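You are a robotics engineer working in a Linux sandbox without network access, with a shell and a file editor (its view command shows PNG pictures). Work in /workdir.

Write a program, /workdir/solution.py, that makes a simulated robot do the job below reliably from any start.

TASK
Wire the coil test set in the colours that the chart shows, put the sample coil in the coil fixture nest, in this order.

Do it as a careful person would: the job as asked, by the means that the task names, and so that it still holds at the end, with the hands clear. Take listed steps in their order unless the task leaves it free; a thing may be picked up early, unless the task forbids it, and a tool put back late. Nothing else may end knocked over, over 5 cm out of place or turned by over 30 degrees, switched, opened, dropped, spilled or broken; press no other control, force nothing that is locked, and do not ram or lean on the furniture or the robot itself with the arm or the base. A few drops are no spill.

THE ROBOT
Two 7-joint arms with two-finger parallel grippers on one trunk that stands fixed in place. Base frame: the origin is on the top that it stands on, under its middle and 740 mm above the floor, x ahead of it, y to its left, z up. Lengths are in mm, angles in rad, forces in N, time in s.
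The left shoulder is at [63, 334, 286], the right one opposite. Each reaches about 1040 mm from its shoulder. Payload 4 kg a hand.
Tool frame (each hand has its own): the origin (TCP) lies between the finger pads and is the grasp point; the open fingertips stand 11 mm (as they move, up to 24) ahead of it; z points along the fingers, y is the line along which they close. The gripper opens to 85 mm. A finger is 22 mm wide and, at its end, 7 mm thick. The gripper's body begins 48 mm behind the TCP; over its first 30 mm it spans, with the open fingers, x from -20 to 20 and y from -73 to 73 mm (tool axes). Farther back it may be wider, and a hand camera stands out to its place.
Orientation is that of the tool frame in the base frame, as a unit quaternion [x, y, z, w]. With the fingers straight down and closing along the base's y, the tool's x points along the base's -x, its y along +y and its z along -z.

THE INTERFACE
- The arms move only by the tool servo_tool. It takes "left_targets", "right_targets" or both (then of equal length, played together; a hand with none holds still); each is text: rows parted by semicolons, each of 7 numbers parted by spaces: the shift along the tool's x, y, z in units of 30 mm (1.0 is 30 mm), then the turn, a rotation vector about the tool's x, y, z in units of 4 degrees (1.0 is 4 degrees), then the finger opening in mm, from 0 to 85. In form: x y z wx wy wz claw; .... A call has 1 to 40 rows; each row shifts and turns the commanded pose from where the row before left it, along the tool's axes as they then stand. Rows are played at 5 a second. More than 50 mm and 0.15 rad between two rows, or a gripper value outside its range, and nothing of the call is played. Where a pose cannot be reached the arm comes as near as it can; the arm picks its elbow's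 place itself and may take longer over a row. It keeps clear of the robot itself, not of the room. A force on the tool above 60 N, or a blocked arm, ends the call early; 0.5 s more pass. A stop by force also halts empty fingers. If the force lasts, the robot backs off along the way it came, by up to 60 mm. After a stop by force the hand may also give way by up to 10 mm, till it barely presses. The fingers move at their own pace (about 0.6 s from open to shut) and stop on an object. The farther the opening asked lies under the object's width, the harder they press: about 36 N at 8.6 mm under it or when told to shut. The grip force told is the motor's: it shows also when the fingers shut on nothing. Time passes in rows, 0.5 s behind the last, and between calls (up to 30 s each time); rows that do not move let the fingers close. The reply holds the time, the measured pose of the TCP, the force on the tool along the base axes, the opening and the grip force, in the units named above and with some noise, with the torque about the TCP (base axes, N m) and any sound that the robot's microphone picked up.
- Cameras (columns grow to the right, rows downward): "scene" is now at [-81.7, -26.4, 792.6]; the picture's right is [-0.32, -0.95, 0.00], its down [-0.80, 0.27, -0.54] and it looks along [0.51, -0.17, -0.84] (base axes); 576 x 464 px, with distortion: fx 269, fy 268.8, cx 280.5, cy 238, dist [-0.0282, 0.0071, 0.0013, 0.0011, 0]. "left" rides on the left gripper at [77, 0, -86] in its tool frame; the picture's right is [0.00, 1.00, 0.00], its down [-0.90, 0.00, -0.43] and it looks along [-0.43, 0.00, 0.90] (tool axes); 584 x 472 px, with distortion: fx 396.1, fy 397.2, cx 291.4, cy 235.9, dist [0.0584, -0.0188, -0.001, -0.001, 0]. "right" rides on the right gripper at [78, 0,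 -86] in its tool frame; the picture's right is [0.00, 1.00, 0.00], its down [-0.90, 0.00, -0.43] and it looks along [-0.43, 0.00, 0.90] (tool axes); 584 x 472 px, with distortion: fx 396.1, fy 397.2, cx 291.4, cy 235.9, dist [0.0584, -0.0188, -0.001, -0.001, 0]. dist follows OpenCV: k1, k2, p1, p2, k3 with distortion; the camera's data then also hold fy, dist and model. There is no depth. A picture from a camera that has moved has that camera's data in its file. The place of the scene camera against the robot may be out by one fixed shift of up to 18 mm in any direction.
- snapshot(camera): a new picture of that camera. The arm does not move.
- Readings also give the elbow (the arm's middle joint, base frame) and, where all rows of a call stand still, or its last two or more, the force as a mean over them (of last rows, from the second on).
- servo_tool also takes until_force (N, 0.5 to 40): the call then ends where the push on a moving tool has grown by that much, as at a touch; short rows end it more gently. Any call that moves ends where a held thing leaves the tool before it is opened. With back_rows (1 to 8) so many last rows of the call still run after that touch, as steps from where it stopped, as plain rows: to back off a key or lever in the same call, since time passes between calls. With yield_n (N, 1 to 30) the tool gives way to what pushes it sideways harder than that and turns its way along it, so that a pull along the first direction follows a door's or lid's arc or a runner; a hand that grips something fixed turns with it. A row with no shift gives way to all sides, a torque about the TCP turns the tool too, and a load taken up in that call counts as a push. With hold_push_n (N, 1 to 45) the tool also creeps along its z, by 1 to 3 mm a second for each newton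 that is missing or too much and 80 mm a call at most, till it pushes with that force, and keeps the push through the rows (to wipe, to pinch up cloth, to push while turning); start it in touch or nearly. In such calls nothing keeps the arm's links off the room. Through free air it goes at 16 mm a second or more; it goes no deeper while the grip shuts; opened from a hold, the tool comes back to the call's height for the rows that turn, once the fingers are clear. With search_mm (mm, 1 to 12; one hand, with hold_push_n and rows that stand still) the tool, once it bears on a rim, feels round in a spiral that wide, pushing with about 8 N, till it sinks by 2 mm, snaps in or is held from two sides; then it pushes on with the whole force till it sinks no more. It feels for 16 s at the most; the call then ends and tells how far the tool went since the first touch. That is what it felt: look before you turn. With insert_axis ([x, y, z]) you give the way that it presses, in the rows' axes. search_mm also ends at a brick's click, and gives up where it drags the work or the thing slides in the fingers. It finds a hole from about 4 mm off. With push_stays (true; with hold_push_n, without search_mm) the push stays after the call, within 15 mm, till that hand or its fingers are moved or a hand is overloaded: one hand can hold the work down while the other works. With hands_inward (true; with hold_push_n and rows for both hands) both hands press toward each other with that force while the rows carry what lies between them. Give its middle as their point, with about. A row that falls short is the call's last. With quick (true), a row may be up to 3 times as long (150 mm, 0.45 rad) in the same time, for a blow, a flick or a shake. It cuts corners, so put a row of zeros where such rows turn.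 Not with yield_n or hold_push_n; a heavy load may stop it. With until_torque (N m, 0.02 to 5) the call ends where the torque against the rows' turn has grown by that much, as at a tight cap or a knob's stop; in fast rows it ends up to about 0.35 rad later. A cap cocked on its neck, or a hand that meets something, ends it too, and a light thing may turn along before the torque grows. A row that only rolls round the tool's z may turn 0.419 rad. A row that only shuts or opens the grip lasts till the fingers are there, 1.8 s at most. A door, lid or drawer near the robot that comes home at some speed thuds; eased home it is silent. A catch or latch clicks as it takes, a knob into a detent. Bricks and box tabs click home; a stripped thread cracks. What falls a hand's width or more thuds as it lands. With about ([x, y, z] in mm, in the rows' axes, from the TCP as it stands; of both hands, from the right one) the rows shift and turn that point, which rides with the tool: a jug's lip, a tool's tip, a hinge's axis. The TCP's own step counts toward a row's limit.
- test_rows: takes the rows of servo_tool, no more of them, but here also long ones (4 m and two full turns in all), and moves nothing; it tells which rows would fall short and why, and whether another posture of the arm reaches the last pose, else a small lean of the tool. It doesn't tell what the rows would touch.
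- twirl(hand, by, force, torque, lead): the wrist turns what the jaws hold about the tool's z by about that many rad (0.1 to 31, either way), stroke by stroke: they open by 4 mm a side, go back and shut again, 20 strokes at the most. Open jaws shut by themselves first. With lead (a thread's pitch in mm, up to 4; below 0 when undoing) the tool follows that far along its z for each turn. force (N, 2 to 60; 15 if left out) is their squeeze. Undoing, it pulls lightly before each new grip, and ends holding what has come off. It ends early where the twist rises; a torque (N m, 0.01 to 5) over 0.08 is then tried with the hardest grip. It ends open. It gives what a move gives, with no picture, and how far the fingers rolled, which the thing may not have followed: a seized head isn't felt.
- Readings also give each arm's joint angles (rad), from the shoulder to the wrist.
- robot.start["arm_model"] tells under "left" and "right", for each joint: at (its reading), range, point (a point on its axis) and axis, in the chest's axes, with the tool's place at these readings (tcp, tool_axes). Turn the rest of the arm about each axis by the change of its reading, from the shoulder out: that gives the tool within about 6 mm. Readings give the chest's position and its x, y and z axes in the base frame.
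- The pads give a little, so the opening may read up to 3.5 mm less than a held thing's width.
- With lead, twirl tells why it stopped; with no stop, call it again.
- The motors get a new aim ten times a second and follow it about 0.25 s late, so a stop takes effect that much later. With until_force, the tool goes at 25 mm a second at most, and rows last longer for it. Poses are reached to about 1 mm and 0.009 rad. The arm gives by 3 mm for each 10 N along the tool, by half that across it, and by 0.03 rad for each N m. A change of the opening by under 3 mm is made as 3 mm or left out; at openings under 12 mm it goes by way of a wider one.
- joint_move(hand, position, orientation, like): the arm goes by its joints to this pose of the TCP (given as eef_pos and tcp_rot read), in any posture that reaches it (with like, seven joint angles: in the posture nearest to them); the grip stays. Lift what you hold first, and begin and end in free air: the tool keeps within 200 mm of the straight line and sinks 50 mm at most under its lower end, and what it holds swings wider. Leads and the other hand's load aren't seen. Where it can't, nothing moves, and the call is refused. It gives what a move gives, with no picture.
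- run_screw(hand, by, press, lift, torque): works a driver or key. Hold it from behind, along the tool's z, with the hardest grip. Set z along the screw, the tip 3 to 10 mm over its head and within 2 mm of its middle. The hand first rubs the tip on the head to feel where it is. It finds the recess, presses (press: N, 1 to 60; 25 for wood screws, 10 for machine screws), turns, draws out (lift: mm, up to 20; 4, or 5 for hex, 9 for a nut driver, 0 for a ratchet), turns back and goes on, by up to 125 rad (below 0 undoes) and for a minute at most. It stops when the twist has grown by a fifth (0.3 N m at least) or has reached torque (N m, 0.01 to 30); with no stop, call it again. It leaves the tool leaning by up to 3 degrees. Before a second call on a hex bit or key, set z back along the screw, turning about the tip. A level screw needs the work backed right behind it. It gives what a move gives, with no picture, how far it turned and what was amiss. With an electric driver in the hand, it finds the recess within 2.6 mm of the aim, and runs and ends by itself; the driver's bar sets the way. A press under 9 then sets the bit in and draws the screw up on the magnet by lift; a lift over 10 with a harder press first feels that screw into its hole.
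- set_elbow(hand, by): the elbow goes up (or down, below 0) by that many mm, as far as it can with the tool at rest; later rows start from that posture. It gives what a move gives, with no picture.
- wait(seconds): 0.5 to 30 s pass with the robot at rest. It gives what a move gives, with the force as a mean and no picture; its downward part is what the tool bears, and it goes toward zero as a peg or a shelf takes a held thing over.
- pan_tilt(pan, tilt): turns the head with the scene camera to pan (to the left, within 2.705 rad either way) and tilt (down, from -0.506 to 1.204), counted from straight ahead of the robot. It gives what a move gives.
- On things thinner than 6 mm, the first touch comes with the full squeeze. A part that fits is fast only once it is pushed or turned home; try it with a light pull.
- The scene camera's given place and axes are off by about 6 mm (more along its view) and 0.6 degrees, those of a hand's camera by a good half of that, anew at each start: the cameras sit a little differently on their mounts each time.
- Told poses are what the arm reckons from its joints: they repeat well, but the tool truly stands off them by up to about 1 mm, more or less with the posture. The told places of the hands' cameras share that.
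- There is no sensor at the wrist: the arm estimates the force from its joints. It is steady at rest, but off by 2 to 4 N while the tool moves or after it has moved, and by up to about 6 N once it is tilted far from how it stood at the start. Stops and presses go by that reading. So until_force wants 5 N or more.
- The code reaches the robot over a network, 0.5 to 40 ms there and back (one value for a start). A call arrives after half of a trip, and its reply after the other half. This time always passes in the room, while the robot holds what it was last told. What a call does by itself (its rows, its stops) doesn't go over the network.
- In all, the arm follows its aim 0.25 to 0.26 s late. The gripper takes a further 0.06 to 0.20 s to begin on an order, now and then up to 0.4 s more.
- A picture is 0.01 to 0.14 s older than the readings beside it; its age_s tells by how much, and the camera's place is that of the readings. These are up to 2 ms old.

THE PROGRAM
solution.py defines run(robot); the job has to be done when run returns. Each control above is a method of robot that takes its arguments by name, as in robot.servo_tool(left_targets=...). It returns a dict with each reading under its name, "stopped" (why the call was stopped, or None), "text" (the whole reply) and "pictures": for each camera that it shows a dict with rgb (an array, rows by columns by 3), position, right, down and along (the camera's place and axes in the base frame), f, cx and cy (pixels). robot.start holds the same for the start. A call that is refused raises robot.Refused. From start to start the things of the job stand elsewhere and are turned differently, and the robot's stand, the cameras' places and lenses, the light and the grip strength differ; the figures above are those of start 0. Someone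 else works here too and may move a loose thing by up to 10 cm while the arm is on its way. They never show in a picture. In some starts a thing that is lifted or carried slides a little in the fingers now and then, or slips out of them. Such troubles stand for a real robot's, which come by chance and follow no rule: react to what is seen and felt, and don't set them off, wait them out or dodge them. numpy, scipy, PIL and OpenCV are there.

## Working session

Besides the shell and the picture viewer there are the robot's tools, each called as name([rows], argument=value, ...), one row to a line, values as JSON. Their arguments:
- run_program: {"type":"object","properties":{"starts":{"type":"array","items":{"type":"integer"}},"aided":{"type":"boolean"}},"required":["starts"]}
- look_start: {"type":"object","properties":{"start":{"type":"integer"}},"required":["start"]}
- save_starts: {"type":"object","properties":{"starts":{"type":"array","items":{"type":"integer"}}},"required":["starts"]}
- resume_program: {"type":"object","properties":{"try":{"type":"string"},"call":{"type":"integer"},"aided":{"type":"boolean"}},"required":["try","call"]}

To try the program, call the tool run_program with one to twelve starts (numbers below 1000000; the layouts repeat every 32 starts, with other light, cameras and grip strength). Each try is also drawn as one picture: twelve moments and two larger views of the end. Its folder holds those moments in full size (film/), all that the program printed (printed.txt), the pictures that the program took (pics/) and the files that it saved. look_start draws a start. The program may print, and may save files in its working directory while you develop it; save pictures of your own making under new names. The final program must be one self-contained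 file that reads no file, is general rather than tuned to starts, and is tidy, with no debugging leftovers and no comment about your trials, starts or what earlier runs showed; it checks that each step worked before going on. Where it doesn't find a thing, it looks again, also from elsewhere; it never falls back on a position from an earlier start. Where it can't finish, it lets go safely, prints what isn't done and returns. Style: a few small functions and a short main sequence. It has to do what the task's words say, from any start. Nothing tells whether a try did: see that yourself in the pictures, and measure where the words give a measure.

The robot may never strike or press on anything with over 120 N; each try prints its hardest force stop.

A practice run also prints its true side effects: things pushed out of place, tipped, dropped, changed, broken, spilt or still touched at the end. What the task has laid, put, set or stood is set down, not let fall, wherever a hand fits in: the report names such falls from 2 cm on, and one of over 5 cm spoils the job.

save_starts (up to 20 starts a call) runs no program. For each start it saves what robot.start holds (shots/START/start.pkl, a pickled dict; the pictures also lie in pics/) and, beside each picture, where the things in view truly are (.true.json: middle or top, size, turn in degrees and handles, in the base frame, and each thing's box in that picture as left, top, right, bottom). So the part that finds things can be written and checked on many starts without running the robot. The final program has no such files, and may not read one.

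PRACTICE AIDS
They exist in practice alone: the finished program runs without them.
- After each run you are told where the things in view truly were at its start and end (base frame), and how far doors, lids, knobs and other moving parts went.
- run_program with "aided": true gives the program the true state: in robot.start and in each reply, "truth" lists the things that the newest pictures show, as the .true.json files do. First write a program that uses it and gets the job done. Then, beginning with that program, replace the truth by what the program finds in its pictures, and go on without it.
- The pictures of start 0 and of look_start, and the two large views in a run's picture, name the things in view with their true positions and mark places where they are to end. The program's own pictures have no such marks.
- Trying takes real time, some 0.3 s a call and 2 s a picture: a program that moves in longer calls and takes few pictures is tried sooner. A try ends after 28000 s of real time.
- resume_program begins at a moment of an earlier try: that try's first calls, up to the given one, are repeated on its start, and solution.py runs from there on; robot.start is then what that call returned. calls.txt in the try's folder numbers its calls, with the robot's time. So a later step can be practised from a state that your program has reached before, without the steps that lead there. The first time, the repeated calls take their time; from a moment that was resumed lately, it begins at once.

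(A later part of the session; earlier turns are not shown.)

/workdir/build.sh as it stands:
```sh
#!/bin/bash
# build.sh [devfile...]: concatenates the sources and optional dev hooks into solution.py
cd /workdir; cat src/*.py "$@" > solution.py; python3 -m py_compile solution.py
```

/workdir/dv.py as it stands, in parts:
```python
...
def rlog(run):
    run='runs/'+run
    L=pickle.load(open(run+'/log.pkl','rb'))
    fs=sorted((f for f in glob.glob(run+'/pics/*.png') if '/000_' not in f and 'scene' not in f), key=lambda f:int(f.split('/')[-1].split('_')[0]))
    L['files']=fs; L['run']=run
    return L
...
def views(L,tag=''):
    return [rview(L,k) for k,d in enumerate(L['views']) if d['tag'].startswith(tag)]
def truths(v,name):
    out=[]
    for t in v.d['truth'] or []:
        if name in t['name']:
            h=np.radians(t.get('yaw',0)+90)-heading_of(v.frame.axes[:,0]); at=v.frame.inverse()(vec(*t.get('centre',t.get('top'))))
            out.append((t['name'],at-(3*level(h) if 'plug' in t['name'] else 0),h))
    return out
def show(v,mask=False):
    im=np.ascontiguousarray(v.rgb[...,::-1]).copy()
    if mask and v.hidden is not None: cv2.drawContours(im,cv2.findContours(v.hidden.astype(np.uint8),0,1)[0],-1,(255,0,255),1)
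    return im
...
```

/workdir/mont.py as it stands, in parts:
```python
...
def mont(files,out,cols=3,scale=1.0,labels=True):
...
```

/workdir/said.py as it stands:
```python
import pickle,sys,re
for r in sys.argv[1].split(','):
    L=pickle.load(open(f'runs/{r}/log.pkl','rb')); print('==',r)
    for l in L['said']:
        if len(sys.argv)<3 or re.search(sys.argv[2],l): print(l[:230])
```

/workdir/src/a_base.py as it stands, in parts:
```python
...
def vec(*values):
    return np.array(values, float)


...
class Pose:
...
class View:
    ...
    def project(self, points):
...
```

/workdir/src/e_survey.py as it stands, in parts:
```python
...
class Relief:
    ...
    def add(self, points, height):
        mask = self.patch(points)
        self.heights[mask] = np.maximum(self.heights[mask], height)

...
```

resume_program(try="011_start25", call=74)

```text
start 25: the program ran to its end; ended at 176 s after 22 calls; force stops 0; side effects: kelvin green lead a is still touched; picture: runs/013_start25/film.png
truly, at the start (base frame, mm): red lead middle [446.0, 328.0, 3.0]; red plug middle [706.0, 286.0, 7.0], turned -103.0 degrees; red plug middle [181.0, 330.0, 7.0], turned 86.0 degrees; black lead middle [544.0, 307.0, 2.0]; black plug middle [808.0, 340.0, 7.0], turned -90.0 degrees; black plug middle [279.0, 287.0, 7.0], turned 94.0 degrees; yellow lead middle [603.0, 266.0, 2.0]; yellow plug middle [870.0, 286.0, 7.0], turned -85.0 degrees; yellow plug middle [337.0, 253.0, 7.0], turned 91.0 degrees; green lead middle [510.0, 233.0, 2.0]; green plug middle [777.0, 218.0, 7.0], turned -93.0 degrees; green plug middle [243.0, 248.0, 7.0], turned 87.0 degrees; blue lead middle [612.0, 152.0, 2.0]; blue plug middle [879.0, 147.0, 7.0], turned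 -91.0 degrees; blue plug middle [346.0, 158.0, 7.0], turned 89.0 degrees; sample coil middle [178.0, 274.0, 21.0], turned -173.0 degrees
truly, at the end (base frame, mm): red lead middle [446.0, 328.0, 3.0]; red plug middle [706.0, 286.0, 7.0], turned -103.0 degrees; red plug middle [181.0, 330.0, 7.0], turned 86.0 degrees; black lead middle [544.0, 307.0, 2.0]; black plug middle [279.0, 287.0, 7.0], turned 93.0 degrees; yellow lead middle [603.0, 267.0, 2.0]; yellow plug middle [870.0, 286.0, 7.0], turned -85.0 degrees; yellow plug middle [337.0, 254.0, 7.0], turned 93.0 degrees; green lead middle [358.0, 237.0, 9.0]; green plug middle [448.0, 135.0, 28.0], turned 180.0 degrees; green plug middle [134.0, 229.0, 7.0], turned 71.0 degrees; blue lead middle [612.0, 152.0, 2.0]; blue plug middle [879.0, 147.0, 7.0], turned -91.0 degrees; blue plug middle [346.0, 158.0, 7.0], turned 89.0 degrees; sample coil middle [178.0, 274.0, 21.0], turned -173.0 degrees; coil fixture nest top [470.0, 45.0, 62.0], turned 180.0 degrees
search t147.4 [ -1.4 -16.1   2.2] [1.3 0.5 0.2] F [ 1.1 -0.9 -0.4] [ 0.1  0.2 -0. ]  ): it sank and bears again, or is held fro [-0.4, -9.2, 1.6]
step [ 0.3 -3.5 -0.1] [-1.3 -0.5 -0.2] t148.6 [ -1.4 -15.8   2. ] [0.6 0.5 0.3] F [-2.4  5.8  3.1] [ 0.   0.1 -0.1]   
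step [-0.4 -7.   0.8] [-1.9 -1.  -0.5] t149.7 [ -1.6 -16.5   1.8] [ 0.2 -0.6 -0.2] F [ 0.3 10.   1.6] [-0. -0.  0.]   
step [ -0.3 -10.5   1.3] [-2.2 -0.4 -0.3] t150.8 [ -1.2 -17.4   1.7] [0.2 0.5 0.3] F [ 0.9 12.8  1.7] [0.  0.2 0. ]   
step [ -0.  -14.    1.8] [-2.3 -0.9 -0.7] t151.9 [ -1.5 -19.8   1.8] [ 0.3 -0.2 -0.2] F [ 2.5 13.6 -1.1] [ 0.1  0.3 -0. ]   
step [  0.7 -17.5   1.5] [-2.7 -0.7 -0.5] t153.0 [ -1.2 -21.9   1.7] [0.3 0.2 0. ] F [-0.4 15.   2.9] [ 0.4  0.2 -0.1] heard: snap  
relax t154.4 [ -1.1 -22.    1.8] [0.8 0.5 0. ] F [-0.6 -5.4 -0.2] [-0.3 -0.2 -0.1]   
pull t157.7 [-1.1 31.   4.4] [1.5 0.5 0.1] F [-1.1 -1.8  1.1] [ 0.  -0.1 -0.1] heard: pop  
return t159.4 [-0.4  0.1 -1.3] [0.  0.2 0. ] F [ 0.5 -0.2  1.4] [-0.4  0.2 -0. ]   
search t165.2 [ -1.1 -15.9   2.7] [1.9 0.6 0.2] F [-0.4  2.3  1.2] [-0.4  0.1 -0. ]  ): it sank and bears again, or is held fro [-1.1, -10.0, 3.7]
step [-0.1 -3.5  0.4] [-1.9 -0.6 -0.2] t166.3 [ -1.3 -15.7   2.3] [0.7 0.4 0.3] F [-2.7  6.6 -0.2] [ 0.  -0.2 -0.1]   
step [-0.9 -7.   0.3] [-2.7 -1.  -0.5] t167.4 [ -1.5 -16.5   2. ] [ 0.1 -0.4  0.2] F [ 2.  10.6 -1.2] [-0.2  0.3  0. ]   
step [ -0.3 -10.5  -0.1] [-2.8 -0.6 -0.7] t168.6 [ -1.2 -17.5   1.9] [0.4 0.2 0. ] F [-0.1 13.6  2.1] [-0.   0.1 -0. ]   
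step [ -0.4 -14.    0.6] [-3.2 -0.9 -0.7] t169.7 [ -1.4 -21.9   1.7] [-0.1  0.1  0. ] F [-1.2 12.8 -0.2] [-0.  -0.2 -0. ] heard: snap  
relax t171.0 [ -1.3 -22.3   2.2] [1.1 0.6 0.1] F [-2.  -4.4 -1.2] [-0.6 -0.3 -0.1]   
pull t174.4 [-0.8 31.5  4.9] [2.2 0.7 0.1] F [ 0.1 -2.6  1.2] [0.2 0.  0. ] heard: pop  
return t176.1 [ 0.   0.1 -1. ] [0.1 0.1 0. ] F [-0.7 -0.8 -0.6] [-0.1  0.   0.1]
```

```bash
cd /workdir; ./build.sh dev/log.py dev/run.py; python3 said.py 011_start5 'survey' | sed 's/.*| in/in/' | cut -c1-120 | tail -4; cat > t3.py <<'E'
from dv import *
import collections
keys=collections.Counter(); stops=collections.Counter()
for r in ('011_start5','011_start25'):
  L=rlog(r)
  for n,kw,rep in L['calls']:
    if isinstance(rep,dict):
        for k in rep:
            if not k.startswith(('left_','right_','chest','head')): keys[k[:70]]+=1
        if 'heard' in rep: stops[str(rep['heard'])]+=1
        if rep['stopped']: stops[rep['stopped'][17:110]]+=1
print(keys); print(stops)
E
python3 t3.py; cat mont.py; cat dev/collect.py | head -40
```

```text
in 0:-1/1.0 1:0/1.3 2:-1/1.3 4:-2/1.0 7:1/1.3 9:-1/1.3 | coil [338. -78.   0.] [t622 #295 w85.2 F[0, -2, -1]  ]
in 0:0/1.0 1:0/1.3 2:-1/1.3 4:-2/1.0 7:1/1.3 8:-2/1.3 9:-1/1.3 | coil [340. -78.   0.] [t707 #338 w85.2 F[0, 1, 0]  ]
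in 0:1/1.0 1:0/1.3 2:-1/1.3 4:-2/1.0 6:-2/1.3 7:1/1.3 8:-2/1.3 9:-1/1.3 | coil [340. -78.   0.] [t804 #381 w85.2 F[-1, 0
in 0:-2/1.0 1:0/1.3 2:-1/1.3 4:-2/1.0 5:0/1.3 6:-2/1.3 7:1/1.3 8:-2/1.3 9:-1/1.3 | coil [340. -78.   0.] [t892 #422 w85.
Counter({'stopped': 1083, 'text': 1083, 'truth': 1083, 'pictures': 1083, 'clock': 787, "left joints allow a turn about the tool's z of": 393, 'taken': 296, "right joints allow a turn about the tool's z of": 226, 'left hand out of reach, approached as far as the arm can': 72, 'the left tool went since the first touch': 20, 'stopped in row 10 (left hand)': 18, 'the right tool went since the first touch': 15, 'stopped in row 10 (right hand)': 15, 'heard': 9, 'stopped in row 1 (left hand)': 7, 'right hand out of reach, approached as far as the arm can': 3, 'stopped in row 2 (left hand)': 1})
Counter({' (left hand): it sank and bears again, or is held from two sides; the commanded pose is now t': 18, ' (right hand): it sank and bears again, or is held from two sides; the commanded pose is now ': 15, 'snap': 9, '(left hand): the force on the tool changed by as much as was asked; the commanded pose now li': 8})
import sys,cv2,numpy as np
def mont(files,out,cols=3,scale=1.0,labels=True):
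    ims=[]
    for f in files:
        im=cv2.imread(f) if isinstance(f,str) else f
        if scale!=1: im=cv2.resize(im,None,fx=scale,fy=scale,interpolation=cv2.INTER_CUBIC if scale>1 else cv2.INTER_AREA)
        if labels and isinstance(f,str): cv2.putText(im,'/'.join(f.split('/')[-3:]).replace('pics/',''),(4,14),0,0.45,(0,255,255),1)
        ims.append(im)
    H=max(i.shape[0] for i in ims);W=max(i.shape[1] for i in ims)
    rows=(len(ims)+cols-1)//cols
    o=np.zeros((rows*H,cols*W,3),np.uint8)
    for k,i in enumerate(ims):
        o[k//cols*H:k//cols*H+i.shape[0],k%cols*W:k%cols*W+i.shape[1]]=i
    cv2.imwrite(out,o)
if __name__=='__main__':
    mont(sys.argv[4:],sys.argv[1],int(sys.argv[2]),float(sys.argv[3]))


@logged
def run(robot):
    frame = find_layout(robot)
    sides = ('right', 'left') if frame.axes[0, 0] > 0 else ('left', 'right')
    hand, spare = (Hand(robot, side, frame) for side in sides)
    park(spare)
    sockets = find_sockets(hand)
    LOG['extra']['sockets'] = sockets
    LOG['extra']['foot'] = hand.frame.inverse()(hand.foot)
    LOG['tag'] = 'chart'
    hand.travel(Pose(vec(-50, -130, 220), attitude(np.pi / 2, np.radians(65)))); hand.look()
    LOG['tag'] = 'nest'
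    hand.look_down(vec(0, 55, 62), 220, (60, 90, 120))
    things = {}
    for x in (-330, 0, 330):
        LOG['tag'] = 'survey'
        hand.look_down(vec(x, -130, 0), 420, (60, 75, 90, 105, 120))
        for t in LOG['truth']:
            things[(t['name'], round(t['centre'][0] / 50))] = t
    for t in robot.start['truth']:
        things[(t['name'], round(t['centre'][0] / 50))] = t
    for (name, _), t in things.items():
        at = hand.frame.inverse()(vec(*t['centre']))
        if name == 'sample coil':
            LOG['tag'] = 'coil'
            for shift in (-60, 60):
                hand.look_down(at + (0, shift, 0), 230)
        if name in ('black plug', 'green plug'):
            LOG['tag'] = 'close ' + name
            heading = np.radians(t['yaw'] + 90) - heading_of(hand.frame.axes[:, 0])
            options = [Pose(at + (0, 0, 90), attitude(heading, np.radians(lean), 0, f)) for lean in (10, 25, 40) for f in (False, True)]
            pose = min(options, key=lambda p: hand.plan(p)[0])
            if hand.plan(pose)[0] < np.inf and hand.travel(pose + 50 * level(heading + np.pi / 2)):
                hand.look(); hand.move(pose); hand.look()
    print(hand.reading['clock'])
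```

```bash
cd /workdir; cat > t3.py <<'E'
from dv import *
L=rlog('011_start25'); C=L['calls']
n=0
for i,(nm,kw,rep) in enumerate(C):
    if isinstance(rep,dict) and rep['stopped'] and 'asked' in rep['stopped']:
        print(i,rep['stopped'],rep['left_force'],rep['left_eef_pos'],C[i+1][2]['left_eef_pos'],C[i+1][2]['left_force']); n+=1
        if n>2: break
import collections
print(collections.Counter(str(rep.get('left hand out of reach, approached as far as the arm can'))[6:60] for nm,kw,rep in C if isinstance(rep,dict)).most_common(6))
print([ (i,rep['left hand out of reach, approached as far as the arm can']) for i,(nm,kw,rep) in enumerate(C) if isinstance(rep,dict) and 'left hand out of reach, approached as far as the arm can' in rep and 'other arm' not in rep['text']][:8])
ims=[]
for s in (2,12,25):
    L=rlog(f'010_start{s}')
    vs=views(L,'coil')
    for v in vs[:2]:
        t=truths(v,'coil')[0]; c=np.int32(v.project(t[1])); im=show(v); 
        x=int(np.clip(c[0]-70,0,584-140)); y=int(np.clip(c[1]-70,0,472-140)); ims.append(im[y:y+140,x:x+140])
v=views(L,'nest')[0]; c=np.int32(v.project(vec(-10,55,62))); ims.append(show(v)[c[1]-70:c[1]+70,c[0]-70:c[0]+70])
mont(ims,'v/a.png',4,2.4)
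E
python3 t3.py
```

```text
185 stopped in row 1 (left hand): the force on the tool changed by as much as was asked; the commanded pose now lies on the row's line, as far along as the tool got [1.3, 0.9, 0.9] [540.4, 187.6, 28.5] [540.3, 187.5, 28.4] [1.4, 0.7, 0.3]
248 stopped in row 1 (left hand): the force on the tool changed by as much as was asked; the commanded pose now lies on the row's line, as far along as the tool got [-0.2, -0.4, 1.1] [636.9, 182.9, 31.4] [636.5, 182.7, 31.3] [-0.2, 0.1, 0.5]
291 stopped in row 2 (left hand): the force on the tool changed by as much as was asked; the commanded pose now lies on the row's line, as far along as the tool got [1.4, -0.5, 0.9] [791.4, 184.2, 27.6] [791.8, 184.3, 28.6] [1.1, -0.9, 1.6]
[('', 590), ("(row 1: the arm would meet the robot's body; short by ", 14), (' (row 10: the arm would meet the other arm; short by 2', 8), (" (row 16: the arm would meet the robot's body; short b", 7), ('(row 3: the arm would meet the other arm; short by 18.', 6), ('(row 2: the arm would meet the other arm; short by 5.0', 4)]
[(119, "row 16 (row 16: the arm would meet the robot's body; short by 21.0 mm and 0.087 rad)"), (121, "row 1 (row 1: the arm would meet the robot's body; short by 27.0 mm and 0.14 rad)"), (123, "row 1 (row 1: the arm would meet the robot's body; short by 12.0 mm and 0.122 rad)"), (221, "row 16 (row 16: the arm would meet the robot's body; short by 21.0 mm and 0.087 rad)"), (223, "row 1 (row 1: the arm would meet the robot's body; short by 27.0 mm and 0.14 rad)"), (225, "row 1 (row 1: the arm would meet the robot's body; short by 12.0 mm and 0.122 rad)"), (327, "row 16 (row 16: the arm would meet the robot's body; short by 21.0 mm and 0.087 rad)"), (329, "row 1 (row 1: the arm would meet the robot's body; short by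 27.0 mm and 0.14 rad)")]
```

View /workdir/v/a.png

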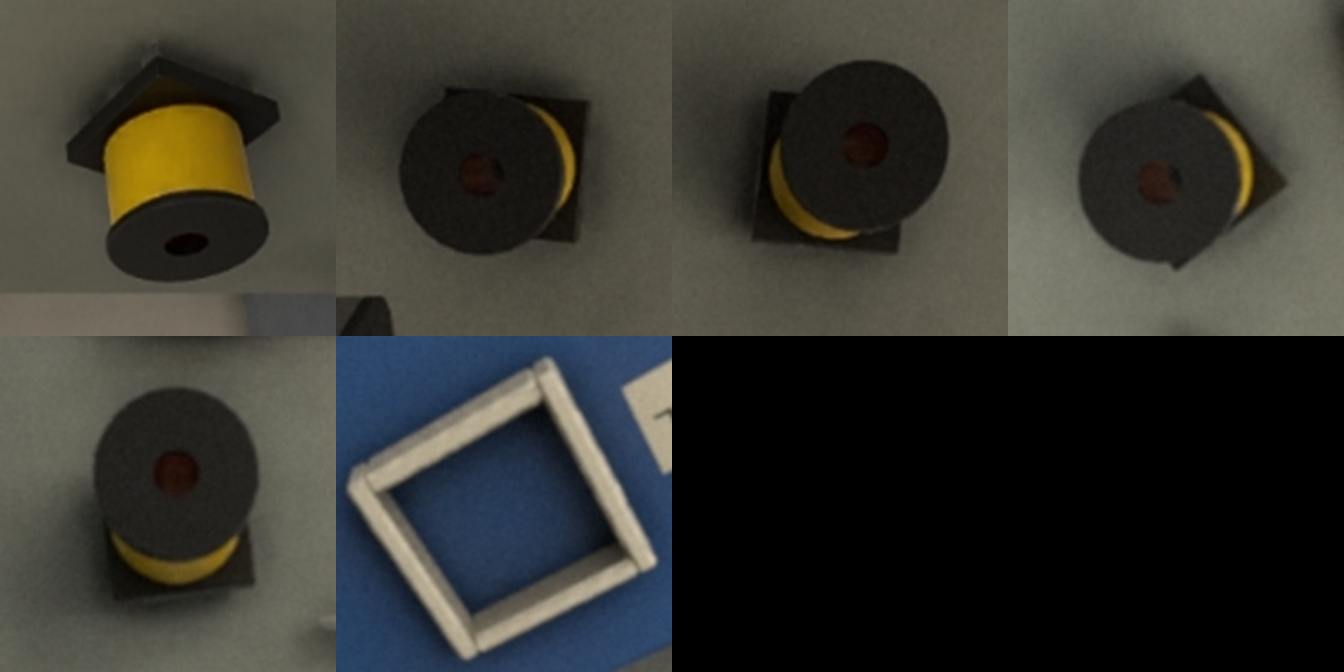

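```bash
cd /workdir; cat > t3.py <<'E'
from dv import *
seen=set()
for r in glob.glob('runs/01[01]_start*/log.pkl'):
  L=pickle.load(open(r,'rb'))
  for i,(nm,kw,rep) in enumerate(L['calls']):
    if isinstance(rep,dict) and "robot's body" in rep['text']:
        s='left' if 'left_targets' in kw else 'right'
        P=Pose(vec(*rep[s+'_eef_pos']),Rotation.from_quat(rep[s+'_tcp_rot']).as_matrix())
        key=tuple(np.round(P.at/25))
        if key in seen: continue
        seen.add(key)
        print(r[5:16],i,'tcp',P.at,'body',P((0,0,-90)),'cam',P((77,0,-90)),'wrist',P((0,0,-309)),'elbow',rep[s+'_elbow'])
E
python3 t3.py
```

```text
011_start25 119 tcp [153.7 359.8 315. ] body [150.4 385.4 401.2] cam [147.9 311.6 423. ] wrist [142.4 447.7 611. ] elbow [-137.9, 312.0, 656.8]
010_start9/ 43 tcp [ 124.8 -296.8  170.6] body [ 181.7 -286.1  239.5] cam [ 239.7 -275.7  189.9] wrist [ 320.2 -260.   407.1] elbow [199.9, -359.1, 681.0]
```

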